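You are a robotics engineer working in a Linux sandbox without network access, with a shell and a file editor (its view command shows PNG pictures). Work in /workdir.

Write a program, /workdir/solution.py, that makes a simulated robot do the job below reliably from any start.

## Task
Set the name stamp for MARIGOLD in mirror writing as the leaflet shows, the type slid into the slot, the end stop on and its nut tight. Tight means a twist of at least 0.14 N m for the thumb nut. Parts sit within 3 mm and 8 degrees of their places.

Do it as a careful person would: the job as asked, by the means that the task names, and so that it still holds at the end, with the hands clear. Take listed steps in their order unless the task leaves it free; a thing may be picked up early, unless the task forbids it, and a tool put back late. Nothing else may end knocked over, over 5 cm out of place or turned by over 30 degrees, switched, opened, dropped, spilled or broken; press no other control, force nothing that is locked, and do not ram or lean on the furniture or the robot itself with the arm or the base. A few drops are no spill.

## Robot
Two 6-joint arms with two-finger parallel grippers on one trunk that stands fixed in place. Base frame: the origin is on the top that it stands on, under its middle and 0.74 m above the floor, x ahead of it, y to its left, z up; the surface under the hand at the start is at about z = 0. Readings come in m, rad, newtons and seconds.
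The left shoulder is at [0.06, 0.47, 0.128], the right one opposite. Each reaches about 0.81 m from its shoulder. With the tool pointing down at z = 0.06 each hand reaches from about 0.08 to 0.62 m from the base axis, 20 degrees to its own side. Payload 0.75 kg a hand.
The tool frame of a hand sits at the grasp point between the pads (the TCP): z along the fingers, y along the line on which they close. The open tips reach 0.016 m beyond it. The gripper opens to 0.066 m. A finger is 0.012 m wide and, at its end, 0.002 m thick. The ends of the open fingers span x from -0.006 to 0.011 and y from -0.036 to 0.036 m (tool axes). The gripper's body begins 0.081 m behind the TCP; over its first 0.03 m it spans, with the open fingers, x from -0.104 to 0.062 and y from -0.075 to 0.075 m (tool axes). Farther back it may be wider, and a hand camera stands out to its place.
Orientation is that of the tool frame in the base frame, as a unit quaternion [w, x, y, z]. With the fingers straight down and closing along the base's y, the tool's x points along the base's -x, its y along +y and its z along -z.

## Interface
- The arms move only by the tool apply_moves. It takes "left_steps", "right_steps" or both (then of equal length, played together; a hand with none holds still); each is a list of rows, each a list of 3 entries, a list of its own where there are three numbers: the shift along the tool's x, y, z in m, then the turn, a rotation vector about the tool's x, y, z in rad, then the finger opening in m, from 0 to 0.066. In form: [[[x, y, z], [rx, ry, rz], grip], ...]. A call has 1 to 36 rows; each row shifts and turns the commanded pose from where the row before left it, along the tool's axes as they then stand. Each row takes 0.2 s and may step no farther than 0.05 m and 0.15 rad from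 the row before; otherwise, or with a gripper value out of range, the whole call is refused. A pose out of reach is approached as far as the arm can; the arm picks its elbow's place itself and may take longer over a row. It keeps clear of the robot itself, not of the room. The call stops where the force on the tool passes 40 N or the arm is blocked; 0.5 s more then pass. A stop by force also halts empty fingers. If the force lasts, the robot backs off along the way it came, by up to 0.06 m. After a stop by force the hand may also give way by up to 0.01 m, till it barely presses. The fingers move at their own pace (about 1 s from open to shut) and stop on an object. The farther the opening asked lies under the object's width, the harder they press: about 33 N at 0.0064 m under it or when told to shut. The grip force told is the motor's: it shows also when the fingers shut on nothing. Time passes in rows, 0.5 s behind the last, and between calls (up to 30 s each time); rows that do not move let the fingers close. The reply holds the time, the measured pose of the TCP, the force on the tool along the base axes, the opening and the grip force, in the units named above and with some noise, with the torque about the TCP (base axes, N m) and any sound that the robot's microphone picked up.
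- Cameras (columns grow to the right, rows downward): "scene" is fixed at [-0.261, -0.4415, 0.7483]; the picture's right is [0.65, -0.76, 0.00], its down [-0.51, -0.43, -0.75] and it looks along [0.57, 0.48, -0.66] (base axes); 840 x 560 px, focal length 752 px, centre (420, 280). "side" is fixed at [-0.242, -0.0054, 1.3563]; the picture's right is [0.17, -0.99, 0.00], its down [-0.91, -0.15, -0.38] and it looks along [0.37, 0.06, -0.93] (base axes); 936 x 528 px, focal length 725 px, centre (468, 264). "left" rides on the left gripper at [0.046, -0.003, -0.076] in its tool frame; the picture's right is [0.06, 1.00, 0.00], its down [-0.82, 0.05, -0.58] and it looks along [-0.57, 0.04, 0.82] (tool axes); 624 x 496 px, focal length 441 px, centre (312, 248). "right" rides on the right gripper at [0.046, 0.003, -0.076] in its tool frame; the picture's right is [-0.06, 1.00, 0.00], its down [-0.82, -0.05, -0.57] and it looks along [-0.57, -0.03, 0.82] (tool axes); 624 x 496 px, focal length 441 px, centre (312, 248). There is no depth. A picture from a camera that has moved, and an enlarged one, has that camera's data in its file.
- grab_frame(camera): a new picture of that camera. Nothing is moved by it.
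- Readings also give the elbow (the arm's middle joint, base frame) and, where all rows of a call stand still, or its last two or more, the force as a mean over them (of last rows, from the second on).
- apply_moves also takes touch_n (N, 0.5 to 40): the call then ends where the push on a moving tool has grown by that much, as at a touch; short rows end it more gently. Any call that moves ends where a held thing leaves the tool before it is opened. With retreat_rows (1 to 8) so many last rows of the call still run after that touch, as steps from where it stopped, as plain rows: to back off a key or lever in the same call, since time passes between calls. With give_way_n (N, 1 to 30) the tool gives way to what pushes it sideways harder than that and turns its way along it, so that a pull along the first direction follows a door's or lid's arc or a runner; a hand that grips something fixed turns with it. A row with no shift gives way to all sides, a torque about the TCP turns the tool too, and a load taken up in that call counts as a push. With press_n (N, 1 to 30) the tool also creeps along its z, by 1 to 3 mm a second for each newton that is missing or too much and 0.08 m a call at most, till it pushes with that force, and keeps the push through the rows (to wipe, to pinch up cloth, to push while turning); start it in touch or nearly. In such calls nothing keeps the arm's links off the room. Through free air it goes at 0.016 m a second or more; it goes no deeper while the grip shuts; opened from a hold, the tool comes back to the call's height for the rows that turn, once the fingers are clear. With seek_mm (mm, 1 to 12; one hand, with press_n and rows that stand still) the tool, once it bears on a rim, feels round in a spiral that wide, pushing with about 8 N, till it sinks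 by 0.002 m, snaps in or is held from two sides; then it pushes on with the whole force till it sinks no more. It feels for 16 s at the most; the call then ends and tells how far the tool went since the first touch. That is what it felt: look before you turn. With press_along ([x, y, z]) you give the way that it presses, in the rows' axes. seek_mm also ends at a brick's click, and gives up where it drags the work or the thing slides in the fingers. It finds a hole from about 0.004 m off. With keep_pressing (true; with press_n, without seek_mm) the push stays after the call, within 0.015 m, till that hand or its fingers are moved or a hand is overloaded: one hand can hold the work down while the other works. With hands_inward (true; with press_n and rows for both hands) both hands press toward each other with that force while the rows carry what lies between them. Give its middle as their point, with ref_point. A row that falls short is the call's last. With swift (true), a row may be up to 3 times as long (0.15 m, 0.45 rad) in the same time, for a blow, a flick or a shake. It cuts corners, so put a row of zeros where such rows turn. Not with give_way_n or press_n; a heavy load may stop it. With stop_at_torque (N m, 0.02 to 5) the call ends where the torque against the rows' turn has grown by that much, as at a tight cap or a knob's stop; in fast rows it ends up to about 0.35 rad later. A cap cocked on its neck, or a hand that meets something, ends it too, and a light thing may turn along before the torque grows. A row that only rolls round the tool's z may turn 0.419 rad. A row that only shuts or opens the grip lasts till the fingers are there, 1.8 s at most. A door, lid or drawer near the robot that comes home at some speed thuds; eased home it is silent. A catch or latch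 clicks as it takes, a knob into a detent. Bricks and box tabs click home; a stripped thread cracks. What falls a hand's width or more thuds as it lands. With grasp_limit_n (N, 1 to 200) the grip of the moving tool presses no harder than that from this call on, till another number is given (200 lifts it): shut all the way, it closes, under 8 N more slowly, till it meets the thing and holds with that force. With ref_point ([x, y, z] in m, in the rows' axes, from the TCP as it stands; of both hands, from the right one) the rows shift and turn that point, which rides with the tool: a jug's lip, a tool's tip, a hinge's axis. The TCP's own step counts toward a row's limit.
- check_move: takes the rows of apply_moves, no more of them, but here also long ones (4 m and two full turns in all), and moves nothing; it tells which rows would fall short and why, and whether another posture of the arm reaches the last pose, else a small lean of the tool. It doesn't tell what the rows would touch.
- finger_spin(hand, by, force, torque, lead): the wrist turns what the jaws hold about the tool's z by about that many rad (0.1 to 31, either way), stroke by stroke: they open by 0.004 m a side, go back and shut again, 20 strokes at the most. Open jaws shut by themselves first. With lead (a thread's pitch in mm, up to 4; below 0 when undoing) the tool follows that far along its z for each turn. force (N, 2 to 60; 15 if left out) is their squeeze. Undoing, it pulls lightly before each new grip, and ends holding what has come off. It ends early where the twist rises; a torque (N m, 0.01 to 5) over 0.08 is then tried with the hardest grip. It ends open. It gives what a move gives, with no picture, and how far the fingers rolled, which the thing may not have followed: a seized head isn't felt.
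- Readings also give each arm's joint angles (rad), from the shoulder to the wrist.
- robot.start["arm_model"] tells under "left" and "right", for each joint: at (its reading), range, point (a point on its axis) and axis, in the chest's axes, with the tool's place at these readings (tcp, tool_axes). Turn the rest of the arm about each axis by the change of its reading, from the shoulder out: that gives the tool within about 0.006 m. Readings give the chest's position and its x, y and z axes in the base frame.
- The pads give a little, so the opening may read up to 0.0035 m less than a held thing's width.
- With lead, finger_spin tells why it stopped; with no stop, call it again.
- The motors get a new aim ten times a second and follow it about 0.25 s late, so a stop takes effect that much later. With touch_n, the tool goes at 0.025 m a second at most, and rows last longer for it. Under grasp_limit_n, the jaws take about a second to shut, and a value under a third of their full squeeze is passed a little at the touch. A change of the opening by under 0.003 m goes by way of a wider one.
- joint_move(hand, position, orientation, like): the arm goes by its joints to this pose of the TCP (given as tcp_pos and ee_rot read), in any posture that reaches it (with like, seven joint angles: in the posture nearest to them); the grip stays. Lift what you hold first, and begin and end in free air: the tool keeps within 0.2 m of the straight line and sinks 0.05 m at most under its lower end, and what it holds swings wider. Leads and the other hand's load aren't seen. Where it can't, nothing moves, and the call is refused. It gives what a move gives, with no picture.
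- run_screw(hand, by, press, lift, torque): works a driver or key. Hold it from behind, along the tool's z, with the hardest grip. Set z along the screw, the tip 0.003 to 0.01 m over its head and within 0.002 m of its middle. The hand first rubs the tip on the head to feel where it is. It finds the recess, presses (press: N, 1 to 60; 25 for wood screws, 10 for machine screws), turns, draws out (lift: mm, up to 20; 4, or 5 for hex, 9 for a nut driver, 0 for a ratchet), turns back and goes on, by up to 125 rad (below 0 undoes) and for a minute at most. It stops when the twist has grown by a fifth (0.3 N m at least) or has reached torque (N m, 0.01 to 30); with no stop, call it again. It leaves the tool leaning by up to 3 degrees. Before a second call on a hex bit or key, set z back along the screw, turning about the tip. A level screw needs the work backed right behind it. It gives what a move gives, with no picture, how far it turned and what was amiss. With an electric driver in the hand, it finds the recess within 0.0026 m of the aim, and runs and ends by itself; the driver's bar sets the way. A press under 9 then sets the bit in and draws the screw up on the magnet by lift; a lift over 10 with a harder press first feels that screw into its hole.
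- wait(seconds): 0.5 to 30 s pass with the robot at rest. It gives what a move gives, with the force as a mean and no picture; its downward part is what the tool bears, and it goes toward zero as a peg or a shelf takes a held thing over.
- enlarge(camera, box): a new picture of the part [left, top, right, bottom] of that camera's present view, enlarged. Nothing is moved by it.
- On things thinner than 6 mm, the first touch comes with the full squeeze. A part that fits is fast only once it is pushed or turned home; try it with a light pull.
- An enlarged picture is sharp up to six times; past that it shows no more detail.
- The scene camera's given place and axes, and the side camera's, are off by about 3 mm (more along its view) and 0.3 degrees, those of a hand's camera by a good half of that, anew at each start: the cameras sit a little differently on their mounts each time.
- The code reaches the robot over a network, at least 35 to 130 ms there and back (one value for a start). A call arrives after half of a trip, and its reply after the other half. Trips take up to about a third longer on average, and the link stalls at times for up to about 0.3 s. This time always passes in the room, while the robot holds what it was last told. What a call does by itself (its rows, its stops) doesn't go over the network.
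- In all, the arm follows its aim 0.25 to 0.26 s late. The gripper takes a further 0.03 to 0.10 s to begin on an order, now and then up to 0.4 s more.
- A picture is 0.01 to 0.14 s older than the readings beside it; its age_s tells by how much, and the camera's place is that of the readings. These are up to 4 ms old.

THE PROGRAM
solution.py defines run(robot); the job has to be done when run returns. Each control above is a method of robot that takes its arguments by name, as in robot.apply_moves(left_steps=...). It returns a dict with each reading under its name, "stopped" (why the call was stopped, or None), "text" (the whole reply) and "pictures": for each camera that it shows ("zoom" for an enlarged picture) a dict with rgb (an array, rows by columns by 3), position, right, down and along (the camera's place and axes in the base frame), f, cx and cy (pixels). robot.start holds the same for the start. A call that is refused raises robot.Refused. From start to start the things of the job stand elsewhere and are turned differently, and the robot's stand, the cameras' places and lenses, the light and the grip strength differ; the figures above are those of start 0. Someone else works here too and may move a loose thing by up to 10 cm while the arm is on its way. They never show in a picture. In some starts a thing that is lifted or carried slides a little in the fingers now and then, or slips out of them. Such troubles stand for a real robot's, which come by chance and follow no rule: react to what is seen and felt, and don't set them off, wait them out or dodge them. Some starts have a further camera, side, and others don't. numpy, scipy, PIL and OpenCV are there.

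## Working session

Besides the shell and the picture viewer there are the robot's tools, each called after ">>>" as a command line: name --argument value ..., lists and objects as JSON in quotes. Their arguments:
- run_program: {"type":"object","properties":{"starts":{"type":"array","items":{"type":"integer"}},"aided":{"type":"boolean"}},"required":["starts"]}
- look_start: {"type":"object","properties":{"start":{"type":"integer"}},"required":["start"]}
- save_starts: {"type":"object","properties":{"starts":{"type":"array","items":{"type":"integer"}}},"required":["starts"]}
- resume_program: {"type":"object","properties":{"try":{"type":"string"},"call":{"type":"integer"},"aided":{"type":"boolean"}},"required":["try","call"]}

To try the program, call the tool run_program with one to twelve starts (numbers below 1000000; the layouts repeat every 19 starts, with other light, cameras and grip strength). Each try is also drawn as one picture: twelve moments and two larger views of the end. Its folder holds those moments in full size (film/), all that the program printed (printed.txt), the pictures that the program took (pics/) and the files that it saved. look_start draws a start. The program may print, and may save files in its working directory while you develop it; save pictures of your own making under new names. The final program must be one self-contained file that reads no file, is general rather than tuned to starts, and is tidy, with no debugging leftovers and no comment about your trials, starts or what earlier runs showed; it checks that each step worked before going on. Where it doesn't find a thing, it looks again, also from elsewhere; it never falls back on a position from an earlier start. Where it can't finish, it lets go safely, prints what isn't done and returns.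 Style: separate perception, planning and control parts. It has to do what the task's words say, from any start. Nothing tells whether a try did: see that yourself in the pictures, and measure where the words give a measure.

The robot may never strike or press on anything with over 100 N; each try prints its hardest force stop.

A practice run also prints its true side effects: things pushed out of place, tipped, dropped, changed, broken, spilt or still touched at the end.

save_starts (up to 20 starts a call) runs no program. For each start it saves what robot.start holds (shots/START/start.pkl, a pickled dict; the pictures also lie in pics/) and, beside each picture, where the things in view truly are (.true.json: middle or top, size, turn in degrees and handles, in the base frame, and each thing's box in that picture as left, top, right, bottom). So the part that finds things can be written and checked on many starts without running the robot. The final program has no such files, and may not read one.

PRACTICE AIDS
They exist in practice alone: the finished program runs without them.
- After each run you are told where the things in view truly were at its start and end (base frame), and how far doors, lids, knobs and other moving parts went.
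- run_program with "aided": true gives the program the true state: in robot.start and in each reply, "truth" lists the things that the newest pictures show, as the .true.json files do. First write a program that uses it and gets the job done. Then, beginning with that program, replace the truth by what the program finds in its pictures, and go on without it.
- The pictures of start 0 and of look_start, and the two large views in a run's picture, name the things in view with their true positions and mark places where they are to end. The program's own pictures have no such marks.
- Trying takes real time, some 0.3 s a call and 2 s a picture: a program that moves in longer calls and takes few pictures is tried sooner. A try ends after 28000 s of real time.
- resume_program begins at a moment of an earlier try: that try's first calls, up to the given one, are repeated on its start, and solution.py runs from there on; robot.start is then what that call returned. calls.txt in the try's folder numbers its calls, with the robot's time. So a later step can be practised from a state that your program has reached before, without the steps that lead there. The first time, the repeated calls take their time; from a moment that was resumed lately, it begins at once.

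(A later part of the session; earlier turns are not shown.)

```bash
cd /workdir && cat src/c_model.py src/d_planning.py
```

```text
# ======================================================================================
# The arm model and its calibration
# ======================================================================================

SIDES = ("left", "right")
UPPER_ARM, FOREARM, HAND = (59.55, 0.0, 300.0), 300.0, 199.7
FINGERTIP = np.array([3.0, 0.0, 15.5])
POINTING_DOWN = np.diag([-1.0, 1.0, -1.0, 1.0])


class Linkage:
    """The kinematics of one arm, in the angles that its joints read."""

    def __init__(self, side):
        self.shoulder = np.array([60.0, 470.0 if side == "left" else -470.0, 128.0])
        self.signs = np.array([-1, 1, 1, -1, 1, -1]) if side == "left" else np.ones(6)

    def frames(self, angles):
        """The tool's pose, and a point on and the direction of each joint's axis."""
        a = angles * self.signs
        base = pose(self.shoulder, (0, 0, a[0]))
        elbow = base @ about_y(a[1]) @ pose(UPPER_ARM, (0, a[2], 0))
        wrist = elbow @ pose((0, 0, FOREARM), (0, 0, a[3]))
        tool = wrist @ about_y(a[4]) @ pose((0, 0, HAND), (0, 0, a[5]))
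        points = np.array([frame[:3, 3] for frame in (base, base, elbow, wrist, wrist, wrist)])
        axes = np.array([base[:3, 2], base[:3, 1], base[:3, 1], elbow[:3, 2], wrist[:3, 1], tool[:3, 2]])
        return tool, points, axes * self.signs[:, None]

    def tool(self, angles):
        return self.frames(angles)[0]

    def jacobian(self, angles, point):
        """How a point that rides with the tool shifts, and how the tool turns, with each joint."""
        _, points, axes = self.frames(angles)
        return np.vstack([np.cross(axes, point - points).T, axes.T])

    def weight(self, angles):
        """About how hard gravity twists each joint (N m)."""
        tool, points, axes = self.frames(angles)
        masses = ((8, (points[1] + points[2]) / 2, 1), (7, (points[2] + points[3]) / 2, 3), (9, points[3] + 80 * tool[:3, 2], 5))
        return sum((np.arange(6) <= last) * (axes * np.cross(centre - points, (0, 0, -newtons))).sum(1)
                   for newtons, centre, last in masses) / 1000

    def solve(self, tool):
        """The joint angles for a pose, elbow up; beyond its reach the arm is stretched toward it."""
        reach = tool[:3, 3] - HAND * tool[:3, 2] - self.shoulder
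        upper, slant = np.hypot(UPPER_ARM[0], UPPER_ARM[2]), np.arctan2(UPPER_ARM[0], UPPER_ARM[2])
        bend = np.arccos(np.clip((reach @ reach - upper ** 2 - FOREARM ** 2) / (2 * upper * FOREARM), -1, 1))
        base = np.arctan2(reach[1], reach[0])
        shoulder = (np.arctan2(np.hypot(reach[0], reach[1]), reach[2]) - slant
                    - np.arctan2(FOREARM * np.sin(bend), upper + FOREARM * np.cos(bend)))
        rest = about_y(-shoulder - bend - slant) @ about_z(-base) @ tool
        wrist = np.arctan2(rest[1, 2], rest[0, 2]), np.arccos(np.clip(rest[2, 2], -1, 1)), np.arctan2(rest[2, 1], -rest[2, 0])
        return np.array([base, shoulder, bend + slant, *wrist]) * self.signs

    def margin(self, angles):
        """How far the joints are from their stops, from a stretched arm and from a straight wrist."""
        _, shoulder, elbow, forearm, wrist, roll = angles * self.signs
        return min(1.2 - shoulder, shoulder + 0.4, elbow - 0.42, 3.0 - elbow, 2.2 - abs(forearm),
                   wrist - 0.25, 2.17 - wrist, 3.02 - abs(roll))


class Calibration:
    """What the readings miss: each joint's offset and give, and each camera's seat, fitted to views of the holder."""

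    SPREAD = np.r_[0.012, 0.03, 0.03, 0.04, 0.04, 0.04, 1e-4, 0.002, 0.002, 0.015, 0.005, 1e-4, [1.5] * 3, [0.003] * 3]
    HOLDER_SPREAD = np.array([15, 15, 4 * DEG])

    def __init__(self, linkages, mounts, holder):
        self.linkages, self.mounts, self.views = linkages, mounts, []
        self.start_from(holder)

    def start_from(self, holder):
        self.first = np.r_[np.zeros(2 * len(self.SPREAD)), holder[:2, 3], heading(holder)]
        self.values = self.first.copy()

    @property
    def holder(self):
        return upright(*self.values[-3:])

    def span(self, side):
        return np.arange(len(self.SPREAD)) + SIDES.index(side) * len(self.SPREAD)

    def bias(self, side, angles):
        values = self.values[self.span(side)]
        return values[:6] + values[6:12] * self.linkages[side].weight(angles)

    def tool(self, side, angles):
        """Where the tool truly is at these readings."""
        return self.linkages[side].tool(angles + self.bias(side, angles))

    def mount(self, side):
        return displaced(self.mounts[side], self.values[self.span(side)][12:])

    def readings(self, side, tool):
        """What the joints read when the tool truly has this pose."""
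        angles = self.linkages[side].solve(tool)
        return angles - self.bias(side, angles)

    def add(self, side, angles, camera, fit):
        """Take in one more view of the holder and fit everything anew."""
        lever = np.eye(6)
        lever[:3, 3:] = np.cross(np.eye(3), fit.pose[:3, 3] - camera[:3, 3]).T
        covariance = 3 * np.linalg.inv(fit.information + 1e-3 * np.eye(6)) + lever @ np.diag([0.2 ** 2] * 3 + [0.0012 ** 2] * 3) @ lever.T
        weight = self.linkages[side].weight(angles)
        self.views.append((side, angles, weight, inverse(camera) @ fit.pose, np.linalg.inv(covariance)))
        for iteration in range(3):
            self.improve(tolerant=iteration > 0)

    def improve(self, tolerant):
        prior = 1 / np.square(np.r_[self.SPREAD, self.SPREAD, self.HOLDER_SPREAD])
        normal, gradient = np.diag(prior), prior * (self.first - self.values)
        for side, angles, weight, seen, information in self.views:
            span, linkage = self.span(side), self.linkages[side]
            angles = angles + self.values[span[:6]] + self.values[span[6:12]] * weight
            tool = linkage.tool(angles)
            camera = tool @ self.mount(side)
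            holder = camera @ seen
            joints = linkage.jacobian(angles, holder[:3, 3])
            jacobian = np.zeros((6, len(self.values)))
            jacobian[:, span[:12]] = np.hstack([joints, joints * weight])
            jacobian[:3, span[12:15]] = jacobian[3:, span[15:]] = tool[:3, :3]
            jacobian[:3, span[15:]] = np.cross(tool[:3, :3].T, holder[:3, 3] - camera[:3, 3]).T
            jacobian[(0, 1, 5), (-3, -2, -1)] = -1
            error = difference(self.holder, holder)
            if tolerant:
                information = information / (1 + error @ information @ error / 20)
            normal += jacobian.T @ information @ jacobian
            gradient += jacobian.T @ information @ error
        self.values += np.linalg.solve(normal, gradient)


def finger_corners(opening):
    """For each finger the corners of its blade and of its root, in tool axes."""
    blade = [(x, y, 15.5) for x in (-2, 8.5) for y in (0, 2)] + [(x, y, -45) for x in (-21, 25.5) for y in (4.5, 22)]
    root = [(x, y, z) for x in (-21, 24) for y in (4.5, 22) for z in (-43, -60)]
    return [(np.array(part) + (0, opening / 2, 0)) * (1, side, 1) for side in (1, -1) for part in (blade, root)]


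def hand_spheres(opening):
    """Spheres (x, y, z, radius) that fill the hand, in tool axes."""
    finger = [(0, 1, 13.5, 2.5), (6, 1, 13.5, 2.5), (-1.5, 2, 7, 3.5), (7.5, 2, 7, 3.5), (-3, 3.5, -1, 4.5), (9, 3.5, -1, 4.5),
              (-5, 6, -12, 6), (3, 6, -12, 6), (11, 6, -12, 6), (-8, 9, -27, 8), (13, 9, -27, 8),
              (-11, 13, -46, 12), (15, 13, -46, 12), (-11, 13, -68, 13), (15, 13, -68, 13)]
    spheres = [(x, side * (y + opening / 2), z, radius) for x, y, z, radius in finger for side in (1, -1)]
    spheres += [(x, y, -102, 24) for x in (-12, 12) for y in (-54, -20, 20, 54)]
    spheres += [(51, 0, -83, 14), (-48, 0, -112, 22), (-84, 0, -115, 28), (0, 0, -140, 32), (0, 0, -172, 32), (0, 0, -200, 36)]
    return np.array(spheres, float)



# ======================================================================================
# Planning
# ======================================================================================

Grasp = namedtuple("Grasp", "hold width crosswise cost")
Pick = namedtuple("Pick", "thing side grasp opening goal cost")
Load = namedtuple("Load", "shape seat width")
APPROACH, LIFT, RELEASE = 45.0, 42.0, 11.0
ENTRY, UNDER_LIPS, OVERSHOOT = 72.0, 28.0, 8.0


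def pointing(yaw, tilt):
    """The tool pointing down, its camera away from the yaw direction, then leant toward its camera by tilt."""
    return about_z(yaw) @ POINTING_DOWN @ about_y(tilt)


def in_slot(along, height=0.0):
    return pose((along, 0, SLOT_FLOOR + height))


def grasps(shape, tilts):
    """Ways to hold a shape, with the tool's pose given in the shape's frame."""
    if shape is NUT:
        sides = [(yaw, 2 * NUT_RADIUS, (0, 0, 4.5), False) for yaw in range(0, 360, 20)]
    elif shape is STOP:
        sides = [(yaw, 2 * STOP_SIDE, (-26, 0, 9.5), False) for yaw in (0, 180)]
        sides += [(yaw, STOP_BLOCK + STOP_END, (-26.5, 0, 9.5), True) for yaw in (90, 270)]
    else:
        sides = [(yaw, 2 * BODY, (shift, 0, 12.5), False) for yaw in (0, 180) for shift in (0, 2.5, -2.5)]
        sides += [(yaw, shape.width, (0, 0, 12.5), True) for yaw in (90, 270)]
    tip = FINGERTIP * (0, 1, 1) if shape is NUT else FINGERTIP
    return [Grasp(pose(point) @ pointing(yaw * DEG, tilt * DEG) @ pose(-tip), width, crosswise, 0.2 * (0 < abs(point[0]) < 5))
            for yaw, width, point, crosswise in sides for tilt in tilts]


def overhang(shape, hold):
    """How far the fingers stand out over a piece's front face (-x), below the top of its neighbour."""
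    blade = transform(hold, finger_corners(0)[0][::2])
    fronts = [np.interp(LETTER_FACE, edge[:, 2], edge[:, 0]) for edge in (blade[::2], blade[1::2])]
    return -min(*fronts, *blade[:2, 0]) - shape.width / 2


class Planner:
    """Chooses grasps, views and routes that the arms reach and that touch nothing."""

    def __init__(self, scene, calibration):
        self.scene, self.calibration = scene, calibration

    def posture(self, side, tool, margin=0.0):
        """The joint readings for a tool pose, or None where the arm can't take it."""
        angles = self.calibration.readings(side, tool)
        return angles if self.calibration.linkages[side].margin(angles) >= margin else None

    def clearance(self, side, angles, opening, load=None, ignore=()):
        """The least room between the arm, with what it holds, and everything round it."""
        linkage = self.calibration.linkages[side]
        tool, joints, _ = linkage.frames(angles + self.calibration.bias(side, angles))
        spheres = hand_spheres(opening)
        points = [transform(tool, spheres[:, :3]), np.linspace(joints[3], joints[2], 6)[1:]]
        radii = [spheres[:, 3], np.full(5, 36)]
        if load:
            points.append(transform(tool @ load.seat, load.shape.corners))
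            radii.append(np.zeros(len(load.shape.corners)))
        points, radii = np.vstack(points), np.concatenate(radii)
        x, y, z = points.T
        leaflet = np.min([self.scene.backdrop_at(y + shift * (radii + 10)) for shift in (-1, 0, 1)], axis=0)
        gaps = [np.where(radii > 5, z, z + 10), leaflet + self.scene.LEAFLET_LEAN * z - x, np.hypot(x, y) - 24]
        gaps += [np.maximum(np.hypot(x - stand_x, y - stand_y) - radius, z - 1.2 * radius) for stand_x, stand_y, radius in Scene.STANDS]
        least = (np.min(gaps, axis=0) - radii).min()
        low = z - radii < 75
        if low.any():
            points, radii = points[low], radii[low]
            for thing in self.scene.fixed + self.scene.loose:
                if thing not in ignore and distance(thing.middle, tool[:3, 3]) < 200 + thing.shape.size[0] / 2:
                    least = min(least, (thing.gap(points) - radii).min())
        return least

    def room(self, side, tools, opening, ignore=(), margin=0.04):
        """The least clearance over some tool poses; none at all where one is out of reach."""
        postures = [self.posture(side, tool, margin) for tool in tools]
        if any(angles is None for angles in postures) or np.ptp(postures, axis=0).max() > 2:
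            return -np.inf
        return min(self.clearance(side, angles, opening, ignore=ignore) for angles in postures)

    def route(self, side, start, goal, opening, load=None):
        """Postures to pass on the way from one posture to another: as low a way as is clear."""
        linkage = self.calibration.linkages[side]
        needed = min(16, *(self.clearance(side, angles, opening, load) - 1 for angles in (start, goal)))
        ends = [linkage.tool(angles) for angles in (start, goal)]
        best, most = [goal], -np.inf
        for detour, height in product((False, True), (0, 20, 45, 80, 130)):
            level = min(end[2, 3] for end in ends) + height
            stops = [linkage.solve(raised(end, max(0, level - end[2, 3]))) for end in ends]
            if detour:
                middle = linkage.solve(pose((250, 0.45 * linkage.shoulder[1], level + 30)) @ pointing(0, 0))
                stops.insert(1, np.r_[middle[:5], (start[5] + goal[5]) / 2])
            stops = [start] + [stop for stop in stops if linkage.margin(stop) > -0.05] + [goal]
            least = np.inf
            for a, b in chain(stops):
                steps = int(distance(linkage.tool(a)[:3, 3], linkage.tool(b)[:3, 3]) / 15 + np.abs(a - b).max() / 0.15) + 1
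                for angles in np.linspace(a, b, steps + 1)[1:]:
                    least = min(least, self.clearance(side, angles, opening, load))
                    if least < min(most, needed):
                        break
            if least >= needed:
                return stops[1:]
            if least > most:
                best, most = stops[1:], least
        return best

    def view(self, side, now, target, reach, yaw=None, tilt=10 * DEG, row=-0.3):
        """A posture from which the hand's camera sees a target, reach away, above the fingertips in its picture."""
        sight = transform(self.calibration.mount(side), reach * np.array([0, np.sin(row), np.cos(row)]))
        options = []
        for turn, lean in product(np.arange(0, 360, 15) * DEG, np.arange(-30, 46, 7.5) * DEG):
            angles = self.posture(side, pose(target) @ pointing(turn, lean) @ pose(-sight), 0.05)
            if angles is not None:
                away = 0.15 * np.abs(angles - now).max() if yaw is None else abs(wrapped(turn - yaw))
                options.append((away + abs(lean - tilt), angles))
        options.sort(key=lambda option: option[0])
        return next((angles for _, angles in options if self.clearance(side, angles, 66) > 22), None)

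    # ---- what it costs to take a thing with a grasp, and to set it at a goal with it

    def taking(self, side, thing, grasp):
        """How awkward it is to take a thing so, and the opening to come with."""
        tool = thing.pose @ grasp.hold
        way = [tool, tool @ pose((0, 0, -APPROACH / 2)), tool @ pose((0, 0, -APPROACH)), raised(tool, LIFT)]
        ignore = self.scene.fixed if thing in self.scene.set else [thing]
        for spare in (24, 17, 11) if tool[2, 2] < -0.6 else ():
            room = self.room(side, way, grasp.width + spare, ignore)
            if room > spare / 3:
                return (24 - spare) / 8 + max(0, 12 - room) / 6 + (np.arccos(-tool[2, 2]) / (25 * DEG)) ** 2, grasp.width + spare
        return np.inf, None

    def slide_end(self, side, hold, start, end):
        """How far toward the end the arm can slide a piece that it holds so."""
        reached = start
        for along in np.linspace(start, end, 8):
            if self.room(side, [self.scene.holder.pose @ in_slot(along) @ hold], 2 * BODY + RELEASE, self.scene.fixed) < 5:
                break
            reached = along
        return reached

    def sliding(self, side, grasp, goal, shape, start, home):
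        hold = goal @ grasp.hold
        reached = start if grasp.crosswise else self.slide_end(side, hold, start, home - OVERSHOOT)
        if reached > home - 1:
            return 2.0 if reached < min(start - 20, UNDER_LIPS) else np.inf
        return 0.4 * max(0, overhang(shape, hold)) if self.scene.set else 0.0

    def lowering(self, side, grasp, place, ignore=()):
        tool = place @ grasp.hold
        room = self.room(side, [tool, raised(tool, LIFT)], grasp.width + RELEASE, ignore)
        return max(0, 12 - room) / 6 if room > 3 and tool[2, 2] < -0.6 else np.inf

    def entering(self, side, grasp, goal, shape, home):
        cost = self.lowering(side, grasp, self.scene.holder.pose @ in_slot(ENTRY) @ goal, self.scene.fixed)
        return cost + self.sliding(side, grasp, goal, shape, ENTRY, home) if np.isfinite(cost) else cost

    def free_spots(self, shape, ignore=()):
        """Places on the mat between the arms that have room round them, the best first."""
        spots = plane_grid((110, -200), (300, 201), 20, 0).reshape(-1, 3)
        room = np.min([thing.gap(spots) for thing in self.scene.fixed + self.scene.loose if thing not in ignore], axis=0)
        merit = np.minimum(room - shape.size[0] / 2, 45) - 0.1 * distance(spots, (190, 0, 0))
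        chosen = []
        for spot in spots[np.argsort(-merit)]:
            if len(chosen) < 4 and all(distance(spot, other) > 60 for other in chosen):
                chosen.append(spot)
        return chosen

    def best_pick(self, things, tilts, goals, setting, avoid=()):
        """The cheapest way to take one of the things and to set it at one of the goals (pose, cost), or None."""
        options = []
        for thing, side in product(things, SIDES):
            for grasp in grasps(thing.shape, tilts):
                cost, opening = self.taking(side, thing, grasp)
                cost += grasp.cost + 2 * sum(side == other.side and np.allclose(grasp.hold, other.grasp.hold, atol=0.2) for other in avoid)
                options += [Pick(thing, side, grasp, opening, goal, cost + extra) for goal, extra in goals if opening]
        best = None
        for pick in sorted(options, key=lambda option: option.cost):
            if best and pick.cost >= best.cost:
                break
            cost = pick.cost + setting(pick.side, pick.grasp, pick.goal)
            if cost < (best.cost if best else np.inf):
                best = pick._replace(cost=cost)
        return best
```

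```bash
cd /workdir && cat src/e_control.py
```

```text
# ======================================================================================
# Control
# ======================================================================================

JOINT_READINGS = [0, 1, 3, 4, 5, 6]


class Mishap(Exception):
    """A move was stopped, or the hand lost what it held."""


class Link:
    """The robot's calls, with the newest readings kept."""

    def __init__(self, robot):
        self.robot, self.readings = robot, dict(robot.start)

    def call(self, name, **arguments):
        try:
            reply = getattr(self.robot, name)(**arguments)
        except self.robot.Refused as refusal:
            raise Mishap(str(refusal)) from refusal
        self.readings.update({key: value for key, value in reply.items() if key.startswith(SIDES)})
        return reply

    def angles(self, side):
        return np.array(self.readings[side + "_joint angles"])[JOINT_READINGS]

    def frame(self, camera):
        return self.call("grab_frame", camera=camera)["pictures"][camera]


class Stiction:
    """How far each joint rests behind its aim: a sag under its load, and friction against its last move."""

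    TYPICAL = np.array([[0, 0, 2.6, 0], [-1, -2.5, 2, 1.7], [0, -1.8, 7, 0], [0, -8, 2, 3], [0, 0, 3.5, 0], [0, 0, 3, 0]]) / 1000
    SPREAD = np.array([[1, 0, 1, 0], [2, 0.5, 2, 0.3], [2, 0.5, 1.5, 0], [1, 3, 1, 1], [1, 3, 1, 1], [1, 0, 1, 0]]) / 1000
    NOISE = 0.005

    def __init__(self, linkage):
        self.linkage, self.values = linkage, self.TYPICAL.copy()
        self.covariance = np.array([np.diag(row ** 2) for row in self.SPREAD])

    def terms(self, angles, way):
        weight = self.linkage.weight(angles)
        return np.c_[np.ones(6), weight, way * np.ones(6), way * np.abs(weight)]

    def lag(self, angles, way):
        """Aim minus angle for joints that last moved in these ways (-1 to 1)."""
        return (self.terms(angles, way) * self.values).sum(1)

    def way(self, angles, aim):
        middle = self.lag(angles, 0)
        return np.clip((aim - angles - middle) / np.maximum(self.lag(angles, 1) - middle, 0.001), -1, 1)

    def learn(self, angles, way, aim):
        surprise = np.clip(aim - angles - self.lag(angles, way), -0.015, 0.015)
        for joint, terms in enumerate(self.terms(angles, way)):
            if way[joint]:
                spread = self.covariance[joint] @ terms
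                gain = spread / (terms @ spread + self.NOISE ** 2)
                self.values[joint] += gain * surprise[joint]
                self.covariance[joint] -= np.outer(gain, spread)


class Arm:
    """Moves one arm. Its joints stick, so each is aimed past its goal by the lag that it shows."""

    EASE = np.array([0.004, 0.004, 0.005, 0.012, 0.012, 0.012])

    def __init__(self, link, side, calibration):
        self.link, self.side, self.calibration = link, side, calibration
        self.linkage = calibration.linkages[side]
        self.stiction = Stiction(self.linkage)
        self.aim, self.grip, self.load = self.angles, min(self.opening, 66.0), None

    @property
    def angles(self):
        return self.link.angles(self.side)

    @property
    def tool(self):
        return self.calibration.tool(self.side, self.angles)

    @property
    def opening(self):
        return 1000 * self.link.readings[self.side + "_opening"]

    @property
    def holding(self):
        return self.load is not None and self.opening > self.load.width - 4.5

    @property
    def slack_aim(self):
        """The aim at which the arm stays where it is and pushes on nothing."""
        return self.angles + self.stiction.lag(self.angles, 0)

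    def look(self):
        data = self.link.frame(self.side)
        tool = self.tool
        picture = Picture(data, tool @ self.calibration.mount(self.side))
        for corners in finger_corners(self.opening):
            picture.paint(picture.open, transform(tool, corners), 0, 7)
        return picture

    def swing(self, aim):
        """Aim the joints at a posture; unlike rows, this doesn't depend on where they were aimed before."""
        tool = self.linkage.tool(aim)
        x, y, z, w = Rotation.from_matrix(tool[:3, :3]).as_quat().tolist()
        self.link.call("joint_move", hand=self.side, position=(tool[:3, 3] / 1000).tolist(), orientation=[w, x, y, z],
                       like=np.insert(aim, 2, 0).tolist())
        self.aim = aim

    def play(self, aims, grip=None):
        """Send a row for each of the aims."""
        self.grip = self.grip if grip is None else float(np.clip(grip, 0, 66))
        steps = []
        for start, end in chain([self.aim] + list(aims)):
            count = 1
            while True:
                tools = [self.linkage.tool(aim) for aim in np.linspace(start, end, count + 1)]
                parts = np.array([difference(inverse(a) @ b, np.eye(4)) for a, b in chain(tools)])
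                if distance(parts[:, :3], 0).max() < 49 and distance(parts[:, 3:], 0).max() < 0.148:
                    break
                count += 1
            steps += zip(parts, np.linspace(start, end, count + 1)[1:])
        for first in range(0, len(steps), 36):
            batch = steps[first:first + 36]
            rows = [[(step[:3] / 1000).tolist(), step[3:].tolist(), self.grip / 1000] for step, _ in batch]
            stopped = self.link.call("apply_moves", **{self.side + "_steps": rows})["stopped"]
            self.aim = batch[-1][1]
            if stopped:
                self.swing(self.slack_aim)
                raise Mishap(stopped)
            if self.load and not self.holding:
                raise Mishap("the hand is empty")

    def follow(self, postures, speed, grip=None, free=False):
        """Pass through the postures at up to speed (mm a second), gently at both ends; free moves teach the lags."""
        postures = np.array([self.angles] + list(postures))
        dense = np.vstack([postures[:1]] + [np.linspace(a, b, 2 + int(np.abs(a - b).max() / 0.05))[1:] for a, b in chain(postures)])
        steps = np.array([difference(b, a) for a, b in chain([self.linkage.tool(angles) for angles in dense])])
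        effort = np.maximum(distance(steps[:, :3], 0) / (0.2 * speed), distance(steps[:, 3:], 0) / 0.12)
        marks = np.r_[0, np.cumsum(effort + 1e-9)]
        count = int(np.ceil(marks[-1])) + 2
        paces = np.minimum(1, np.minimum(np.arange(count) + 1, count - np.arange(count)) / 2.5)
        path = np.array([np.interp(np.cumsum(paces) / paces.sum() * marks[-1], marks, column) for column in dense.T]).T
        way, run, aims = self.stiction.way(postures[0], self.aim), np.zeros(6), []
        for before, angles in chain(np.vstack([postures[:1], path])):
            moved = angles - before
            way = way + np.minimum(1, np.abs(moved) / 0.001) * (np.sign(moved) - way)
            run = np.where(run * moved < 0, 0, run) + moved
            aims.append(angles + self.stiction.lag(angles, way))
        self.play(aims + aims[-1:], grip)
        if free and self.angles[2] > 0.9:
            self.stiction.learn(self.angles, np.sign(run) * (np.abs(run) > 0.015), self.aim)

    def glide(self, tool, speed=50, grip=None, free=False):
        """Move the tool along a straight line to a pose."""
        start = self.tool
        step = difference(tool, start)
        shares = np.linspace(0, 1, 2 + int(np.linalg.norm(step[:3]) / 10))[1:]
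        postures = [self.calibration.readings(self.side, displaced(start, share * step)) for share in shares]
        self.follow(np.unwrap([self.angles] + postures, axis=0)[1:], speed, grip, free)

    def rise(self, height):
        self.glide(raised(self.tool, height), free=True)

    def nudge(self, error, point, tolerance):
        """One small correction of a point that rides with the tool; shoulder and elbow jerk, so they are spared."""
        angles = self.angles
        jacobian = self.linkage.jacobian(angles + self.calibration.bias(self.side, angles), point) / tolerance[:, None]
        for joints in ((1, 0, 0, 1, 1, 1), (1, 1, 1, 1, 1, 1)):
            usable = jacobian * joints
            change = np.linalg.solve(usable.T @ usable + np.diag(0.25 / self.EASE ** 2), usable.T @ (error / tolerance))
            if np.abs(error / tolerance - usable @ change).max() < 0.9:
                break
        way = np.sign(change)
        aim = way * np.maximum(way * (self.aim + 0.7 * change), way * (angles + change + self.stiction.lag(angles, 0.6 * way)))
        low, high = (angles + self.stiction.lag(angles, sign) + sign * (0.008 + np.abs(change)) for sign in (-1, 1))
        self.play([np.where(np.abs(change) < 0.0008, self.aim, np.clip(aim, low, high))] * 2)

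    def settle(self, goal, seat, shifts, degrees, tries=10):
        """Bring the frame that sits so on the tool to the goal, within the tolerances in each base axis."""
        tolerance = np.r_[shifts, np.multiply(degrees, DEG)]
        for attempt in range(tries + 1):
            error = difference(goal, self.tool @ seat)
            if (np.abs(error) <= tolerance).all() or attempt == tries:
                return np.abs(error / tolerance).max()
            self.nudge(error, (self.tool @ seat)[:3, 3], tolerance)

    def set_grip(self, grip):
        self.play([self.aim], grip)

    def slacken(self):
        self.play([self.slack_aim] * 2)

    def release(self):
        """Let go of what the hand holds and lift the hand off it."""
        self.load = None
        self.slacken()
        self.set_grip(self.opening + RELEASE)
        self.rise(LIFT)
```

```bash
cd /workdir && cat src/f_job.py
```

```text
# ======================================================================================
# The job
# ======================================================================================

class Unfinished(Exception):
    """A step could not be done."""


class Workshop:
    """Both arms at the table: getting about, looking, and taking and setting down loose things."""

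    def __init__(self, robot):
        self.link, self.scene = Link(robot), Scene()
        linkages = {side: Linkage(side) for side in SIDES}
        mounts = {side: inverse(linkages[side].tool(self.link.angles(side))) @ Picture.stated_camera(robot.start["pictures"][side])
                  for side in SIDES}
        self.fixed_cameras = [name for name in robot.start["pictures"] if name not in SIDES]
        self.calibration = Calibration(linkages, mounts, upright(330, 0, -90 * DEG))
        self.scene.holder = Thing(HOLDER, self.calibration.holder)
        self.planner = Planner(self.scene, self.calibration)
        self.arms = {side: Arm(self.link, side, self.calibration) for side in SIDES}
        self.working, self.last_seen, self.failed_picks = None, None, []

    # ---- getting about

    def rest_posture(self, side):
        linkage = self.calibration.linkages[side]
        return linkage.solve(pose((320, 0.8 * linkage.shoulder[1], 230)) @ pointing(0, 0))

    def travel(self, arm, angles, grip=None):
        """Take an arm to a posture round everything, the other arm having made way."""
        if self.working not in (None, arm):
            self.park(self.working)
        self.working = arm
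        opening = max(arm.opening, grip or 0)
        arm.follow(self.planner.route(arm.side, arm.angles, angles, opening, arm.load), 110 if arm.load else 170, grip, free=True)

    def move(self, arm, tool, grip=None):
        self.travel(arm, self.calibration.readings(arm.side, tool), grip)

    def park(self, arm):
        self.travel(arm, self.rest_posture(arm.side))
        self.working = None

    # ---- looking

    def note_holder(self, arm, picture, reach):
        """Find the holder in a hand's picture and improve the calibration with it."""
        wide = reach > 20
        guesses = [raised(guess, height) for guess in turned(self.calibration.holder, np.arange(-10, 11, 2.5) * DEG if wide else (0,))
                   for height in ((-20, -10, 0, 10, 20) if wide else (0,))]
        fit = locate(picture, HOLDER, guesses, reach, belief([reach] * 3, [reach / 4.4] * 3), self.scene.set, 1.3 if wide else 0.8)
        if fit.score < 0.7 or fit.seen < 0.08:
            return False
        self.calibration.add(arm.side, arm.angles, picture.camera, fit)
        self.scene.holder.pose = self.calibration.holder
        picture.camera = arm.tool @ self.calibration.mount(arm.side)
        return True

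    def look_at(self, arm, target, reach, **manner):
        angles = self.planner.view(arm.side, arm.angles, target, reach, **manner)
        if angles is None:
            return None
        self.travel(arm, angles, 66)
        return arm.look()

    def calibrate(self, arm):
        """Learn an arm's errors from views of the holder, first from afar and then from close by."""
        outward = -90 * DEG if arm.side == "left" else 90 * DEG
        views = ((0, 240, 0, 0), (60, 190, 100, 0), (-70, 150, 180, 15), (75, 140, 180, 10), (0, 280, 90, 25),
                 (-70, 150, 0, -15), (75, 140, 0, -10), (0, 200, -70, 0))
        good = 0
        for along, reach, yaw, tilt in views:
            target = transform(self.calibration.holder, (along, 0, SLOT_FLOOR))
            picture = self.look_at(arm, target, reach if good else 240, yaw=outward - np.sign(outward) * yaw * DEG, tilt=tilt * DEG)
            if picture and self.note_holder(arm, picture, 50 if good < 1 else 25 if good < 3 else 12):
                good += 1
                if good > 3:
                    self.scene.note_floor(picture)
                    self.scene.note_things(picture)
        if good < 4:
            raise Unfinished("the holder was not found")

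    def inspect(self, arm, x, y, reach=290, **manner):
        picture = self.look_at(arm, np.array([x, y, 10]), reach, tilt=20 * DEG, row=-0.2, **manner)
        if picture:
            self.note_holder(arm, picture, 6)
            self.scene.note_floor(picture)
            self.scene.note_things(picture)
        return picture

    def survey_spots(self, arm):
        sign = 1 if arm.side == "left" else -1
        return [(x, sign * y) for x, y in ((430, 90), (380, 270), (230, 260), (100, 230), (110, 70), (240, 80))]

    def prepare(self):
        for arm in self.arms.values():
            arm.swing(self.rest_posture(arm.side))
        pictures = [Picture(self.link.frame(name)) for name in self.fixed_cameras]
        for picture in pictures:
            self.scene.note_floor(picture)
        self.calibration.start_from(find_holder(pictures)[0])
        self.scene.holder.pose = self.calibration.holder
        for arm in self.arms.values():
            self.calibrate(arm)
            for spot in self.survey_spots(arm):
                self.inspect(arm, *spot)

    def find(self, shape):
        """The loose things of a shape; where none is known, it is looked for near its last place and then all over."""
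        looks = [(arm, spot, {}) for arm in self.arms.values() for spot in self.survey_spots(arm)]
        if self.last_seen:
            arm, place = self.last_seen
            looks = [(arm, place[:2, 3], dict(reach=260, yaw=yaw * DEG)) for yaw in (0, 120, 240)] + looks
        for arm, spot, manner in looks:
            if any(thing.shape is shape for thing in self.scene.loose):
                break
            self.inspect(arm, *spot, **manner)
        things = [thing for thing in self.scene.loose if thing.shape is shape]
        if not things:
            raise Unfinished(f"the {shape.name} was not found")
        return things

    def holder_in(self, picture, others=()):
        """The holder's pose as a close picture shows it; this takes up what the calibration misses there."""
        expected = self.scene.holder.pose
        fit = locate(picture, HOLDER, [expected], 3, belief([1.5] * 3, [0.4] * 3), self.scene.set + list(others), 0.5)
        return fit.pose if fit.score > 0.7 else expected

    def note_load(self, arm, picture, others=()):
        """Measure how the held thing sits between the fingers."""
        shape, seat, _ = arm.load
        tool = arm.tool
        guesses = [tool @ pose(FINGERTIP, (0, pitch * DEG, 0)) @ pose(-FINGERTIP) @ seat for pitch in range(-24, 25, 4)]
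        prior = belief((4, 2, 3), (1.5, 3, 1.5), tool)
        fit = locate(picture, shape, guesses, 7, prior, others, 0.4, keep=4)
        same = refine(picture, shape, tool @ seat, tool @ seat, prior, others)
        fit = same if same.score > fit.score - 0.03 else fit
        if fit.score < 0.62:
            raise Mishap(f"the {shape.name} is not seen in the hand")
        arm.load = arm.load._replace(seat=inverse(tool) @ fit.pose)
        return Thing(shape, fit.pose, 1)

    # ---- taking and setting down

    def take(self, pick):
        """Grip a loose thing and lift it; false where it isn't there any more or the grip fails."""
        arm, thing, hold = self.arms[pick.side], pick.thing, pick.grasp.hold
        self.last_seen = arm, thing.pose
        self.move(arm, thing.pose @ hold @ pose((0, 0, -APPROACH)), pick.opening)
        picture = arm.look()
        fit = locate(picture, thing.shape, [thing.pose], 9, belief((8, 8, 1), (0.3, 0.3, 5)), self.scene.fixed)
        if fit.score < 0.72:
            self.scene.loose.remove(thing)
            return False
        thing.pose = fit.pose
        if not self.grip(arm, thing, pick.grasp):
            self.failed_picks.append(pick)
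            return False
        self.scene.loose.remove(thing)
        arm.rise(LIFT)
        return True

    def grip(self, arm, thing, grasp, others=()):
        """From above a thing, go down round it and shut the fingers; where that fails, come up again."""
        shape, place, seat = thing.shape, thing.pose, inverse(grasp.hold)
        arm.glide(place @ grasp.hold @ pose((0, 0, -17)), free=True)
        for back in (17, 0):
            fit = locate(arm.look(), shape, [place], 4, belief((3, 3, 1), (0.5, 0.5, 3)), others, 0.5)
            if fit.score < 0.65:
                break
            place = fit.pose
            if back:
                arm.glide(place @ grasp.hold, 25)
            else:
                arm.settle(place, seat, (0.6, 0.6, 1.2) if shape is NUT else (1, 1, 1.2), (1.2, 1.2, 1.5), 6)
                seat = inverse(arm.tool) @ place
                arm.set_grip(0)
                if -3 < arm.opening - grasp.width < 1.2:
                    arm.load = Load(shape, seat, grasp.width)
                    self.note_load(arm, arm.look(), others)
                    return True
                arm.set_grip(grasp.width + 16)
        arm.rise(LIFT)
        return False

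    def put_down(self, arm, place):
        """Set what the hand holds on the mat."""
        shape = arm.load.shape
        self.move(arm, raised(place, LIFT) @ inverse(arm.load.seat))
        self.note_load(arm, arm.look())
        arm.glide(raised(place, 5) @ inverse(arm.load.seat), free=True)
        arm.glide(raised(place, -1.5) @ inverse(arm.load.seat), 15)
        arm.release()
        self.last_seen = arm, place
        self.scene.loose.append(Thing(shape, place))

    def ferry_goals(self, shape, ignore=()):
        yaw = heading(self.scene.holder.pose)
        return [(upright(*spot[:2], yaw + turn), 0.3 * rank + 0.5 * abs(wrapped(turn, max(shape.symmetry, np.pi))))
                for rank, spot in enumerate(self.planner.free_spots(shape, ignore)) for turn in np.arange(-150, 181, 30) * DEG]

    def fetch(self, shape, tilts, goals, setting):
        """Take a thing so that it can be set at one of the goals; where it lies badly, it is first moved."""
        for _ in range(10):
            things = self.find(shape)
            pick = self.planner.best_pick(things, tilts, goals, setting, self.failed_picks)
            ferry = None if pick and pick.cost < 3.5 else self.planner.best_pick(
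                things, range(-45, 46, 5), self.ferry_goals(shape, things), self.planner.lowering, self.failed_picks)
            if ferry and (not pick or ferry.cost + 3 < pick.cost):
                if self.take(ferry):
                    self.put_down(self.arms[ferry.side], ferry.goal)
            elif not pick:
                break
            elif self.take(pick):
                return self.arms[pick.side], pick.goal
        raise Unfinished(f"the {shape.name} could not be taken")

    def recover(self):
        """After a mishap: get the hand up and empty."""
        arm = self.working
        if arm.load and not arm.holding:
            self.last_seen, arm.load = (arm, arm.tool @ arm.load.seat), None
        arm.rise(25)
        if arm.load:
            grasp = Grasp(inverse(arm.load.seat), arm.load.width, False, 0)
            goals = self.ferry_goals(arm.load.shape)
            self.put_down(arm, min(goals, key=lambda goal: goal[1] + self.planner.lowering(arm.side, grasp, goal[0]))[0])


class Stamp(Workshop):
    """The steps of the leaflet."""

    def persist(self, step, *arguments):
        """Repeat a step, clearing up after each mishap, till it tells that it is done."""
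        troubled = False
        for _ in range(12):
            try:
                if troubled:
                    self.recover()
                troubled = False
                if step(*arguments):
                    self.failed_picks = []
                    return
            except Mishap:
                troubled = True
        raise Unfinished("it failed again and again")

    def sight(self, arm, others=()):
        """From one picture: how the held thing sits in the hand, and the holder's pose."""
        picture = arm.look()
        held = self.note_load(arm, picture, others)
        return self.holder_in(picture, [held])

    def lower_into(self, arm, place, hover, point=(0, 0, 0), tolerance=0.5):
        """Lower the held thing to its place in the holder's frame, a point of it lined up from the hover height on."""
        self.move(arm, self.scene.holder.pose @ raised(place, hover + 20) @ inverse(arm.load.seat))
        for _ in range(4):
            holder = self.sight(arm)
            arm.glide(holder @ raised(place, hover + 3) @ inverse(arm.load.seat), 30, free=True)
            for _ in range(3):
                holder = self.sight(arm)
                goal, seat = holder @ raised(place, hover) @ pose(point), arm.load.seat @ pose(point)
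                if distance(goal[:2, 3], (arm.tool @ seat)[:2, 3]) < tolerance and distance(difference(goal, arm.tool @ seat)[3:], 0) < 1.5 * DEG:
                    break
                arm.settle(goal, seat, (0.7 * tolerance, 0.7 * tolerance, 2), (0.8, 0.8, 0.8))
            arm.glide(holder @ raised(place, -2) @ inverse(arm.load.seat), 12)
            holder = self.sight(arm, [Thing(HOLDER, holder)])
            error = difference(inverse(holder) @ arm.tool @ arm.load.seat, place)
            if error[2] < 2.2 and distance(error[3:5], 0) < 4 * DEG:
                return holder
            arm.rise(hover + 12)
        raise Mishap(f"the {arm.load.shape.name} doesn't go down into the holder")

    def slide(self, arm, holder, home):
        """Slide the held piece toward its home, let go, and note where it then stands."""
        shape, seat, _ = arm.load
        now = inverse(holder) @ arm.tool @ seat
        facing = about_z(np.pi * round(heading(now) / np.pi))
        hold = facing @ inverse(seat)
        end = self.planner.slide_end(arm.side, hold, now[0, 3], home - OVERSHOOT)
        with suppress(Mishap):
            for along, speed in ((max(now[0, 3] - 40, end), 20), (min(max(now[0, 3] - 40, end), end + 20), 45), (end, 15)):
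                arm.glide(holder @ in_slot(along, -1.5) @ hold, speed)
        along = (inverse(holder) @ arm.tool @ seat)[0, 3]
        arm.release()
        self.scene.set.append(Thing(shape, self.scene.holder.pose @ in_slot(along) @ facing))
        self.note_last(arm, arm.look())

    def note_last(self, arm, picture):
        """Measure where the newest thing in the holder stands; where it isn't there, it counts as lost."""
        thing = self.scene.set[-1]
        holder = self.holder_in(picture)
        expected = holder @ inverse(self.scene.holder.pose) @ thing.pose
        others = [Thing(HOLDER, holder)] + self.scene.set[:-1]
        fit = locate(picture, thing.shape, [expected], 12, belief((8, 1, 1.5), (1, 2, 2), holder), others, 0.5)
        if fit.score < 0.68:
            self.last_seen = arm, self.scene.set.pop().pose
            raise Mishap(f"the {thing.shape.name} is not seen in the holder")
        thing.pose = self.scene.holder.pose @ inverse(holder) @ fit.pose

    def set_type(self, index):
        """Work toward having one piece of the row at home; true once it is."""
        shape = ROW[index]
        home = SLOT_END + sum(piece.width for piece in ROW[:index]) + shape.width / 2
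        if len(self.scene.set) == index:
            goals = [(about_z(turn), 0) for turn in np.arange(0, 6, shape.symmetry)]
            arm, goal = self.fetch(shape, range(-35, 36, 5), goals, partial(self.planner.entering, shape=shape, home=home))
            self.slide(arm, self.lower_into(arm, in_slot(ENTRY) @ goal, 8), home)
        thing = self.scene.set[index]
        place = inverse(self.scene.holder.pose) @ thing.pose
        if place[0, 3] < home + 1.6:
            return True
        sliding = partial(self.planner.sliding, shape=shape, start=place[0, 3], home=home)
        pick = self.planner.best_pick([thing], range(-35, 36, 5), [(about_z(heading(place)), 0)], sliding, self.failed_picks)
        if pick is None:
            raise Unfinished(f"the {shape.name} can't be reached in the slot")
        self.failed_picks.append(pick)
        arm = self.arms[pick.side]
        self.move(arm, thing.pose @ pick.grasp.hold @ pose((0, 0, -APPROACH)), pick.grasp.width + 16)
        self.note_last(arm, arm.look())
        if self.grip(arm, thing, pick.grasp, self.scene.fixed[:-1]):
            self.scene.set.pop()
            self.slide(arm, self.sight(arm, [self.scene.holder]), home)
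        return False

    def put_stop(self):
        place = in_slot(STUD - STOP_HOLE)

        def setting(side, grasp, goal):
            hole_in_view = grasp.hold[0, 0] < 0
            cost = self.planner.lowering(side, grasp, self.scene.holder.pose @ goal, self.scene.fixed)
            return cost if hole_in_view and not grasp.crosswise else np.inf

        arm, _ = self.fetch(STOP, range(-20, 21, 5), [(place, 0)], setting)
        self.lower_into(arm, place, STUD_TOP - SLOT_FLOOR + 2.5, (STOP_HOLE, 0, 0), 0.4)
        arm.release()
        self.scene.set.append(Thing(STOP, self.scene.holder.pose @ place))
        self.note_last(arm, arm.look())
        return True
```

```bash
cd /workdir && cat src/z_debug.py src/x2.py src/x4.py dev/off.py; ls dev tmp runs; nproc; free -g
```

```text
# ---------------------------------------------------------------- development only
import pickle, time, sys
np.set_printoptions(precision=1, suppress=True, linewidth=220)
DBG = dict(n=0, calls=0, t0=time.time(), job=None, verbose=False)
LOG = []
def log(*a):
    if not LOG: LOG.append(open("log.txt", "w"))
    print(f"[{DBG['calls']}]", *a, file=LOG[0], flush=True)
_call = Link.call
def call(self, name, **kw):
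    r = _call(self, name, **kw); DBG['calls'] += 1; DBG['last'] = r
    if r.get('stopped'): log('STOPPED', name, r['stopped'])
    extra = [l for l in r['text'].split('\n') if l and not l.startswith(('t:', 'left', 'right', 'chest', 'truth', 'stops so far', 'stopped in row'))]
    if extra and name not in ('grab_frame', 'enlarge'): log('TEXT', name, ' / '.join(extra)[:400])
    return r
Link.call = call
_look = Arm.look
def look(self):
    p = _look(self); DBG['n'] += 1; p.tag = f"p{DBG['n']:03d}"; p.drawn = p.rgb[..., ::-1].copy(); p.drawn[p.open == 0, 0] = 70
    pickle.dump(dict(png=cv2.imencode('.png', p.rgb)[1], f=p.focal, centre=p.centre, camera=p.camera, tool=self.tool, opening=self.opening, side=self.side, angles=self.angles, call=DBG['calls']), open(p.tag + '.pkl', 'wb'))
    save(p); return p
Arm.look = look
def save(p): cv2.imwrite(p.tag + '.jpg', p.drawn)
def mark(p, fit, colour=(255, 0, 255)):
    if not hasattr(p, 'drawn'): return
    pts, px, _ = visible_edges(p, fit.shape, fit.pose)
    for u in px[p.shows(px)]: cv2.circle(p.drawn, tuple(int(x) for x in u.round()), 0, colour)
    u = np.clip(p.project(transform(fit.pose, fit.shape.middle)), 10, p.size - 60)
    if hasattr(fit, 'score'): cv2.putText(p.drawn, f"{fit.shape.name[-3:]} {fit.score:.2f}", (int(u[0]) + 15, int(u[1])), 0, .45, (255, 255, 0), 1)
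    save(p)
_find = find_things
def find_things(p, *a):
    fits, strays = _find(p, *a)
    for f in fits: mark(p, f)
    if hasattr(p, 'drawn'):
        for x in strays: cv2.circle(p.drawn, tuple(int(v) for v in p.project(x)), 14, (0, 0, 255), 1)
        save(p)
    return fits, strays
_add = Calibration.add
def add(self, side, angles, camera, fit):
    d = difference(fit.pose, self.holder); _add(self, side, angles, camera, fit)
    if DBG['verbose']: log(f"  holder p{DBG['n']:03d} {side} sc {fit.score:.2f} seen {fit.seen:.2f}", d[:3], d[3:] / DEG)
Calibration.add = add
def dump(job, name='state.pkl'):
    c, s = job.calibration, job.scene
    pickle.dump(dict(first=c.first, values=c.values, views=c.views, mounts=c.mounts, loose=[(t.shape.name, t.pose) for t in s.loose], set=[(t.shape.name, t.pose) for t in s.set], strays=s.strays, free=s.seen_free, close=s.seen_close, backdrop=s.backdrop,
                     arms={k: (a.aim, a.grip, a.stiction.values, a.stiction.covariance) for k, a in job.arms.items()}, working=job.working and job.working.side, calls=DBG['calls']), open(name, 'wb'))
def things(job):
    for t in job.scene.loose: log('  ', t.shape.name, t.middle, round(heading(t.pose) / DEG))
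    log('  strays', job.scene.strays, 'holder', job.calibration.values[-3:] / [1, 1, DEG])
def wrap(cls, name, before=None, after=None):
    f = getattr(cls, name)
    def g(self, *a, **k):
        if before: before(self, *a, **k)
        try: r = f(self, *a, **k)
        except Mishap as e:
            if not getattr(e, 'told', 0): e.told = 1; log('MISHAP in', name, e)
            raise
        if after: after(self, r, *a, **k)
        return r
    setattr(cls, name, g)
def d6(d): return f"{d[:3]} {d[3:] / DEG}"
_locate = locate
def locate(p, shape, guesses, *a, **k):
    f = _locate(p, shape, guesses, *a, **k)
    who = sys._getframe(1).f_code.co_name
    if who not in ('<listcomp>', 'find_things', 'note_holder', 'note_load'):
        mark(p, f, (255, 255, 0) if shape is HOLDER else (255, 0, 255))
        if who != 'holder_in' or f.score < .8 or DBG['verbose']: log(f"      {who} {getattr(p, 'tag', '')} {shape.name} {f.score:.2f} {f.seen:.2f}", d6(difference(f.pose, guesses[0])))
    return f
_nl = Workshop.note_load
def note_load(self, arm, p, others=()):
    old = arm.load.seat
    try: t = _nl(self, arm, p, others)
    except Mishap: log('      load not seen', p.tag); raise
    f = refine(p, t.shape, t.pose, t.pose, belief([.01] * 3, [.01] * 3), others, (1.2,)); mark(p, f, (0, 255, 255))
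    d = difference(arm.load.seat, old)
    if DBG['verbose'] or f.score < .78 or np.abs(d[:3]).max() > 1.5 or np.abs(d[3:]).max() > 2 * DEG: log(f"      load {p.tag} {f.score:.2f} {f.seen:.2f}", d6(d), 'op', round(arm.opening, 1))
    return t
Workshop.note_load = note_load
SAMPLES = []
wrap(Stiction, 'learn', lambda s, angles, way, aim: SAMPLES.append((s.linkage.shoulder[1] > 0, angles, way, aim, s.linkage.weight(angles), s.lag(angles, way))))
def tilt_of(g): return round(float(np.degrees(np.arcsin(np.clip(g.hold[:3, 0] @ (0, 0, 1), -1, 1)))))
wrap(Workshop, 'take', lambda s, p: log(f"  take {p.thing.shape.name} at", p.thing.pose[:3, 3], round(heading(p.thing.pose) / DEG), p.side, 'tilt', tilt_of(p.grasp), 'x', p.grasp.hold[:2, 0], 'cross' * p.grasp.crosswise, f"open {p.opening:.0f} cost {p.cost:.1f} goal", p.goal[:2, 3]), lambda s, r, p: r or log('  take FAILED'))
wrap(Workshop, 'put_down', lambda s, arm, p: log('  put down', p[:3, 3], round(heading(p) / DEG)))
wrap(Workshop, 'recover', lambda s: log('  RECOVER'))
wrap(Workshop, 'inspect', None, lambda s, r, arm, *a, **k: DBG.get('ready') and log('  inspect', arm.side, np.array(a[:2]), getattr(r, 'tag', None)))
wrap(Workshop, 'prepare', None, lambda s, r: (DBG.update(ready=1), dump(s), log('prepared', len(s.scene.loose), 'things', ' '.join(sorted(t.shape.name.replace('letter ', '') for t in s.scene.loose)), s.calibration.values[-3:] / [1, 1, DEG])))
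wrap(Arm, 'settle', lambda s, *a, **k: DBG.update(c0=DBG['calls'], e0=difference(a[0], s.tool @ a[1])), lambda s, r, *a, **k: (DBG['verbose'] or r > 1) and log(f"      settle from {d6(DBG['e0'])} n={DBG['calls'] - DBG['c0']} left {r:.1f}"))
wrap(Arm, 'glide', None, lambda s, r, tool, *a, **k: DBG['verbose'] and log(f"      glide by {sys._getframe(2).f_code.co_name} err {d6(difference(tool, s.tool))} F", np.array(s.link.readings[s.side + '_wrist_force'])))
wrap(Arm, 'play')
wrap(Stamp, 'lower_into', None, lambda s, h, arm, place, *a, **k: log('    lowered', d6(difference(inverse(h) @ arm.tool @ arm.load.seat, place))))
wrap(Stamp, 'slide', None, lambda s, r, arm, h, home: log(f"    slid {arm.side} home {home:.1f} off", d6(difference(inverse(s.scene.holder.pose) @ s.scene.set[-1].pose, in_slot(home)))))
def checkpoint(job, name):
    dump(job, name + '.pkl'); pickle.dump(SAMPLES, open('lags.pkl', 'wb'))
wrap(Stamp, 'persist', lambda s, step, *a: (log('STEP', step.__name__, *a), checkpoint(s, f"at_{step.__name__}{''.join(map(str, a))}")))
def restore(job, name):
    d = pickle.load(open(name, 'rb')); c, s = job.calibration, job.scene
    shapes = {x.name: x for x in list(TYPE.values()) + [BLANK, STOP, NUT]}
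    c.first, c.values, c.views = d['first'], d['values'], d['views']; c.mounts.update(d['mounts']); s.holder.pose = c.holder
    s.loose = [Thing(shapes[n], p) for n, p in d['loose']]; s.set = [Thing(shapes[n], p) for n, p in d['set']]
    s.strays, s.seen_free, s.seen_close, s.backdrop = d['strays'], d['free'], d['close'], d['backdrop']
    for k, a in job.arms.items(): a.aim, a.grip, a.stiction.values, a.stiction.covariance = d['arms'][k]
    job.working = job.arms.get(d['working']); DBG.update(calls=d['calls'], ready=1)
def resumed(robot, name):
    any_ = dict(position=[0, 0, 0], right=[1, 0, 0], down=[0, 1, 0], along=[0, 0, 1])
    robot.start['pictures'] = dict(scene=any_, left=any_, right=any_)
    job = Stamp(robot); restore(job, name); return job
def run(robot):
    job = Stamp(robot); job.prepare(); DBG['verbose'] = True
    try:
        for i in range(10): job.persist(job.set_type, i)
        job.persist(job.put_stop)
    except Unfinished as e: log('UNFINISHED', e)
    checkpoint(job, 'end')
    for _ in range(60): print()
def run(robot):
    job = resumed(robot, '/workdir/runs/009_start6/end.pkl'); DBG['verbose'] = True
    for a in job.arms.values(): a.stiction = Stiction(a.linkage)
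    place = pose((STUD, 0, STUD_TOP))
    def setting(side, grasp, goal):
        tool = job.scene.holder.pose @ goal @ grasp.hold
        return job.planner.lowering(side, grasp, job.scene.holder.pose @ goal, job.scene.fixed) + abs(np.cos(heading(tool))) + .05 * job.calibration.readings(side, tool)[5]
    arm, goal = job.fetch(NUT, [0], [(place @ about_z(t * DEG), 0) for t in range(0, 360, 10)], setting)
    log('roll', arm.angles[5], 'seat', arm.load.seat[:3, 3])
    job.move(arm, job.scene.holder.pose @ raised(goal, 25) @ inverse(arm.load.seat))
    H = job.sight(arm)
    arm.glide(H @ raised(goal, 5) @ inverse(arm.load.seat), 30, free=True)
    for _ in range(3):
        H = job.sight(arm); arm.settle(H @ raised(goal, 3), arm.load.seat, (.4, .4, 2.5), (1, 1, 5))
    H = job.sight(arm)
    def rel(tag):
        H = job.sight(arm); log(tag, d6(difference(inverse(H) @ arm.tool @ arm.load.seat, goal)), 'roll', arm.angles[5], 'M', arm.link.readings[arm.side + '_moment'])
    rel('hover')
    arm.glide(H @ raised(goal, -2) @ inverse(arm.load.seat), 10); rel('down')
    arm.glide(H @ raised(goal, -5) @ inverse(arm.load.seat), 10); rel('down')
    checkpoint(job, 'onstud')
    for i in range(3):
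        r = job.link.call('finger_spin', hand=arm.side, by=12, force=15, torque=.25, lead=1); log(r['text'].replace('\n', ' | '))
        p = arm.look(); H = job.holder_in(p); f = locate(p, NUT, [H @ raised(goal, z) for z in (0, -3, -6, -9)], 4, belief((1, 1, 3), (2, 2, 1)), grain=.4)
        log('nut', f.score, d6(difference(inverse(H) @ f.pose, goal)), 'tool', d6(difference(inverse(H) @ arm.tool, goal)))
import sys,pickle,re,glob,time; sys.path.insert(0,'/workdir')
import solution as so
from solution import *
SHAPES={x.name:x for x in list(TYPE.values())+[BLANK,STOP,NUT]}
def load(f):
    d=pickle.load(open(f,'rb'))
    p=Picture(dict(rgb=cv2.imdecode(d['png'],1),f=d['f'],cx=d['centre'][0]+.5,cy=d['centre'][1]+.5),d['camera'])
    for c in finger_corners(d['opening']): p.paint(p.open,transform(d['tool'],c),0,7)
    p.d=d; return p
def draw(p,fits,scale=1,colour=(255,0,255),others=()):
    im=cv2.resize(p.rgb[...,::-1],None,fx=scale,fy=scale,interpolation=cv2.INTER_CUBIC)
    for f in fits:
        _,px,_=visible_edges(p,f.shape,f.pose,others)
        for u in px[p.shows(px)]: cv2.circle(im,tuple(int(x) for x in ((u+.5)*scale)),0 if scale<2 else 1,colour,-1)
    return im
def job_from(run,name,start=0):
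    class R: pass
    r=R(); r.start=pickle.load(open(f'/workdir/shots/{start%19}/start.pkl','rb'))
    job=Stamp(r); restore(job,f'{run}/{name}.pkl'); return job
dev:
geo0.py
kin.py
lib0.py
lib1.py
mont.py
off.py

runs:
002_start1
003_start0
004_start0
005_start0
005_start17
006_start0
007_start0
007_start13
008_start0
009_start0
009_start3
009_start6
010_start6
011_start6
012_start6

tmp:
a.png
b.png
cal0.pkl
cal17.pkl
calib.pkl
close.pkl
d0.png
d17.png
f1.py
g1.py
g2.py
g3.py
k1.py
k2.py
l1.py
l2.py
m1.py
m2.py
orth.pkl
p1.py
s.pkl
t1.py
t10.py
t11.py
t12.py
t2.py
t3.py
t4.py
t5.py
t6.py
t7.py
t8.py
2
               total        used        free      shared  buff/cache   available
Mem:               3           0           3           0           0           3
Swap:              0           0           0
```

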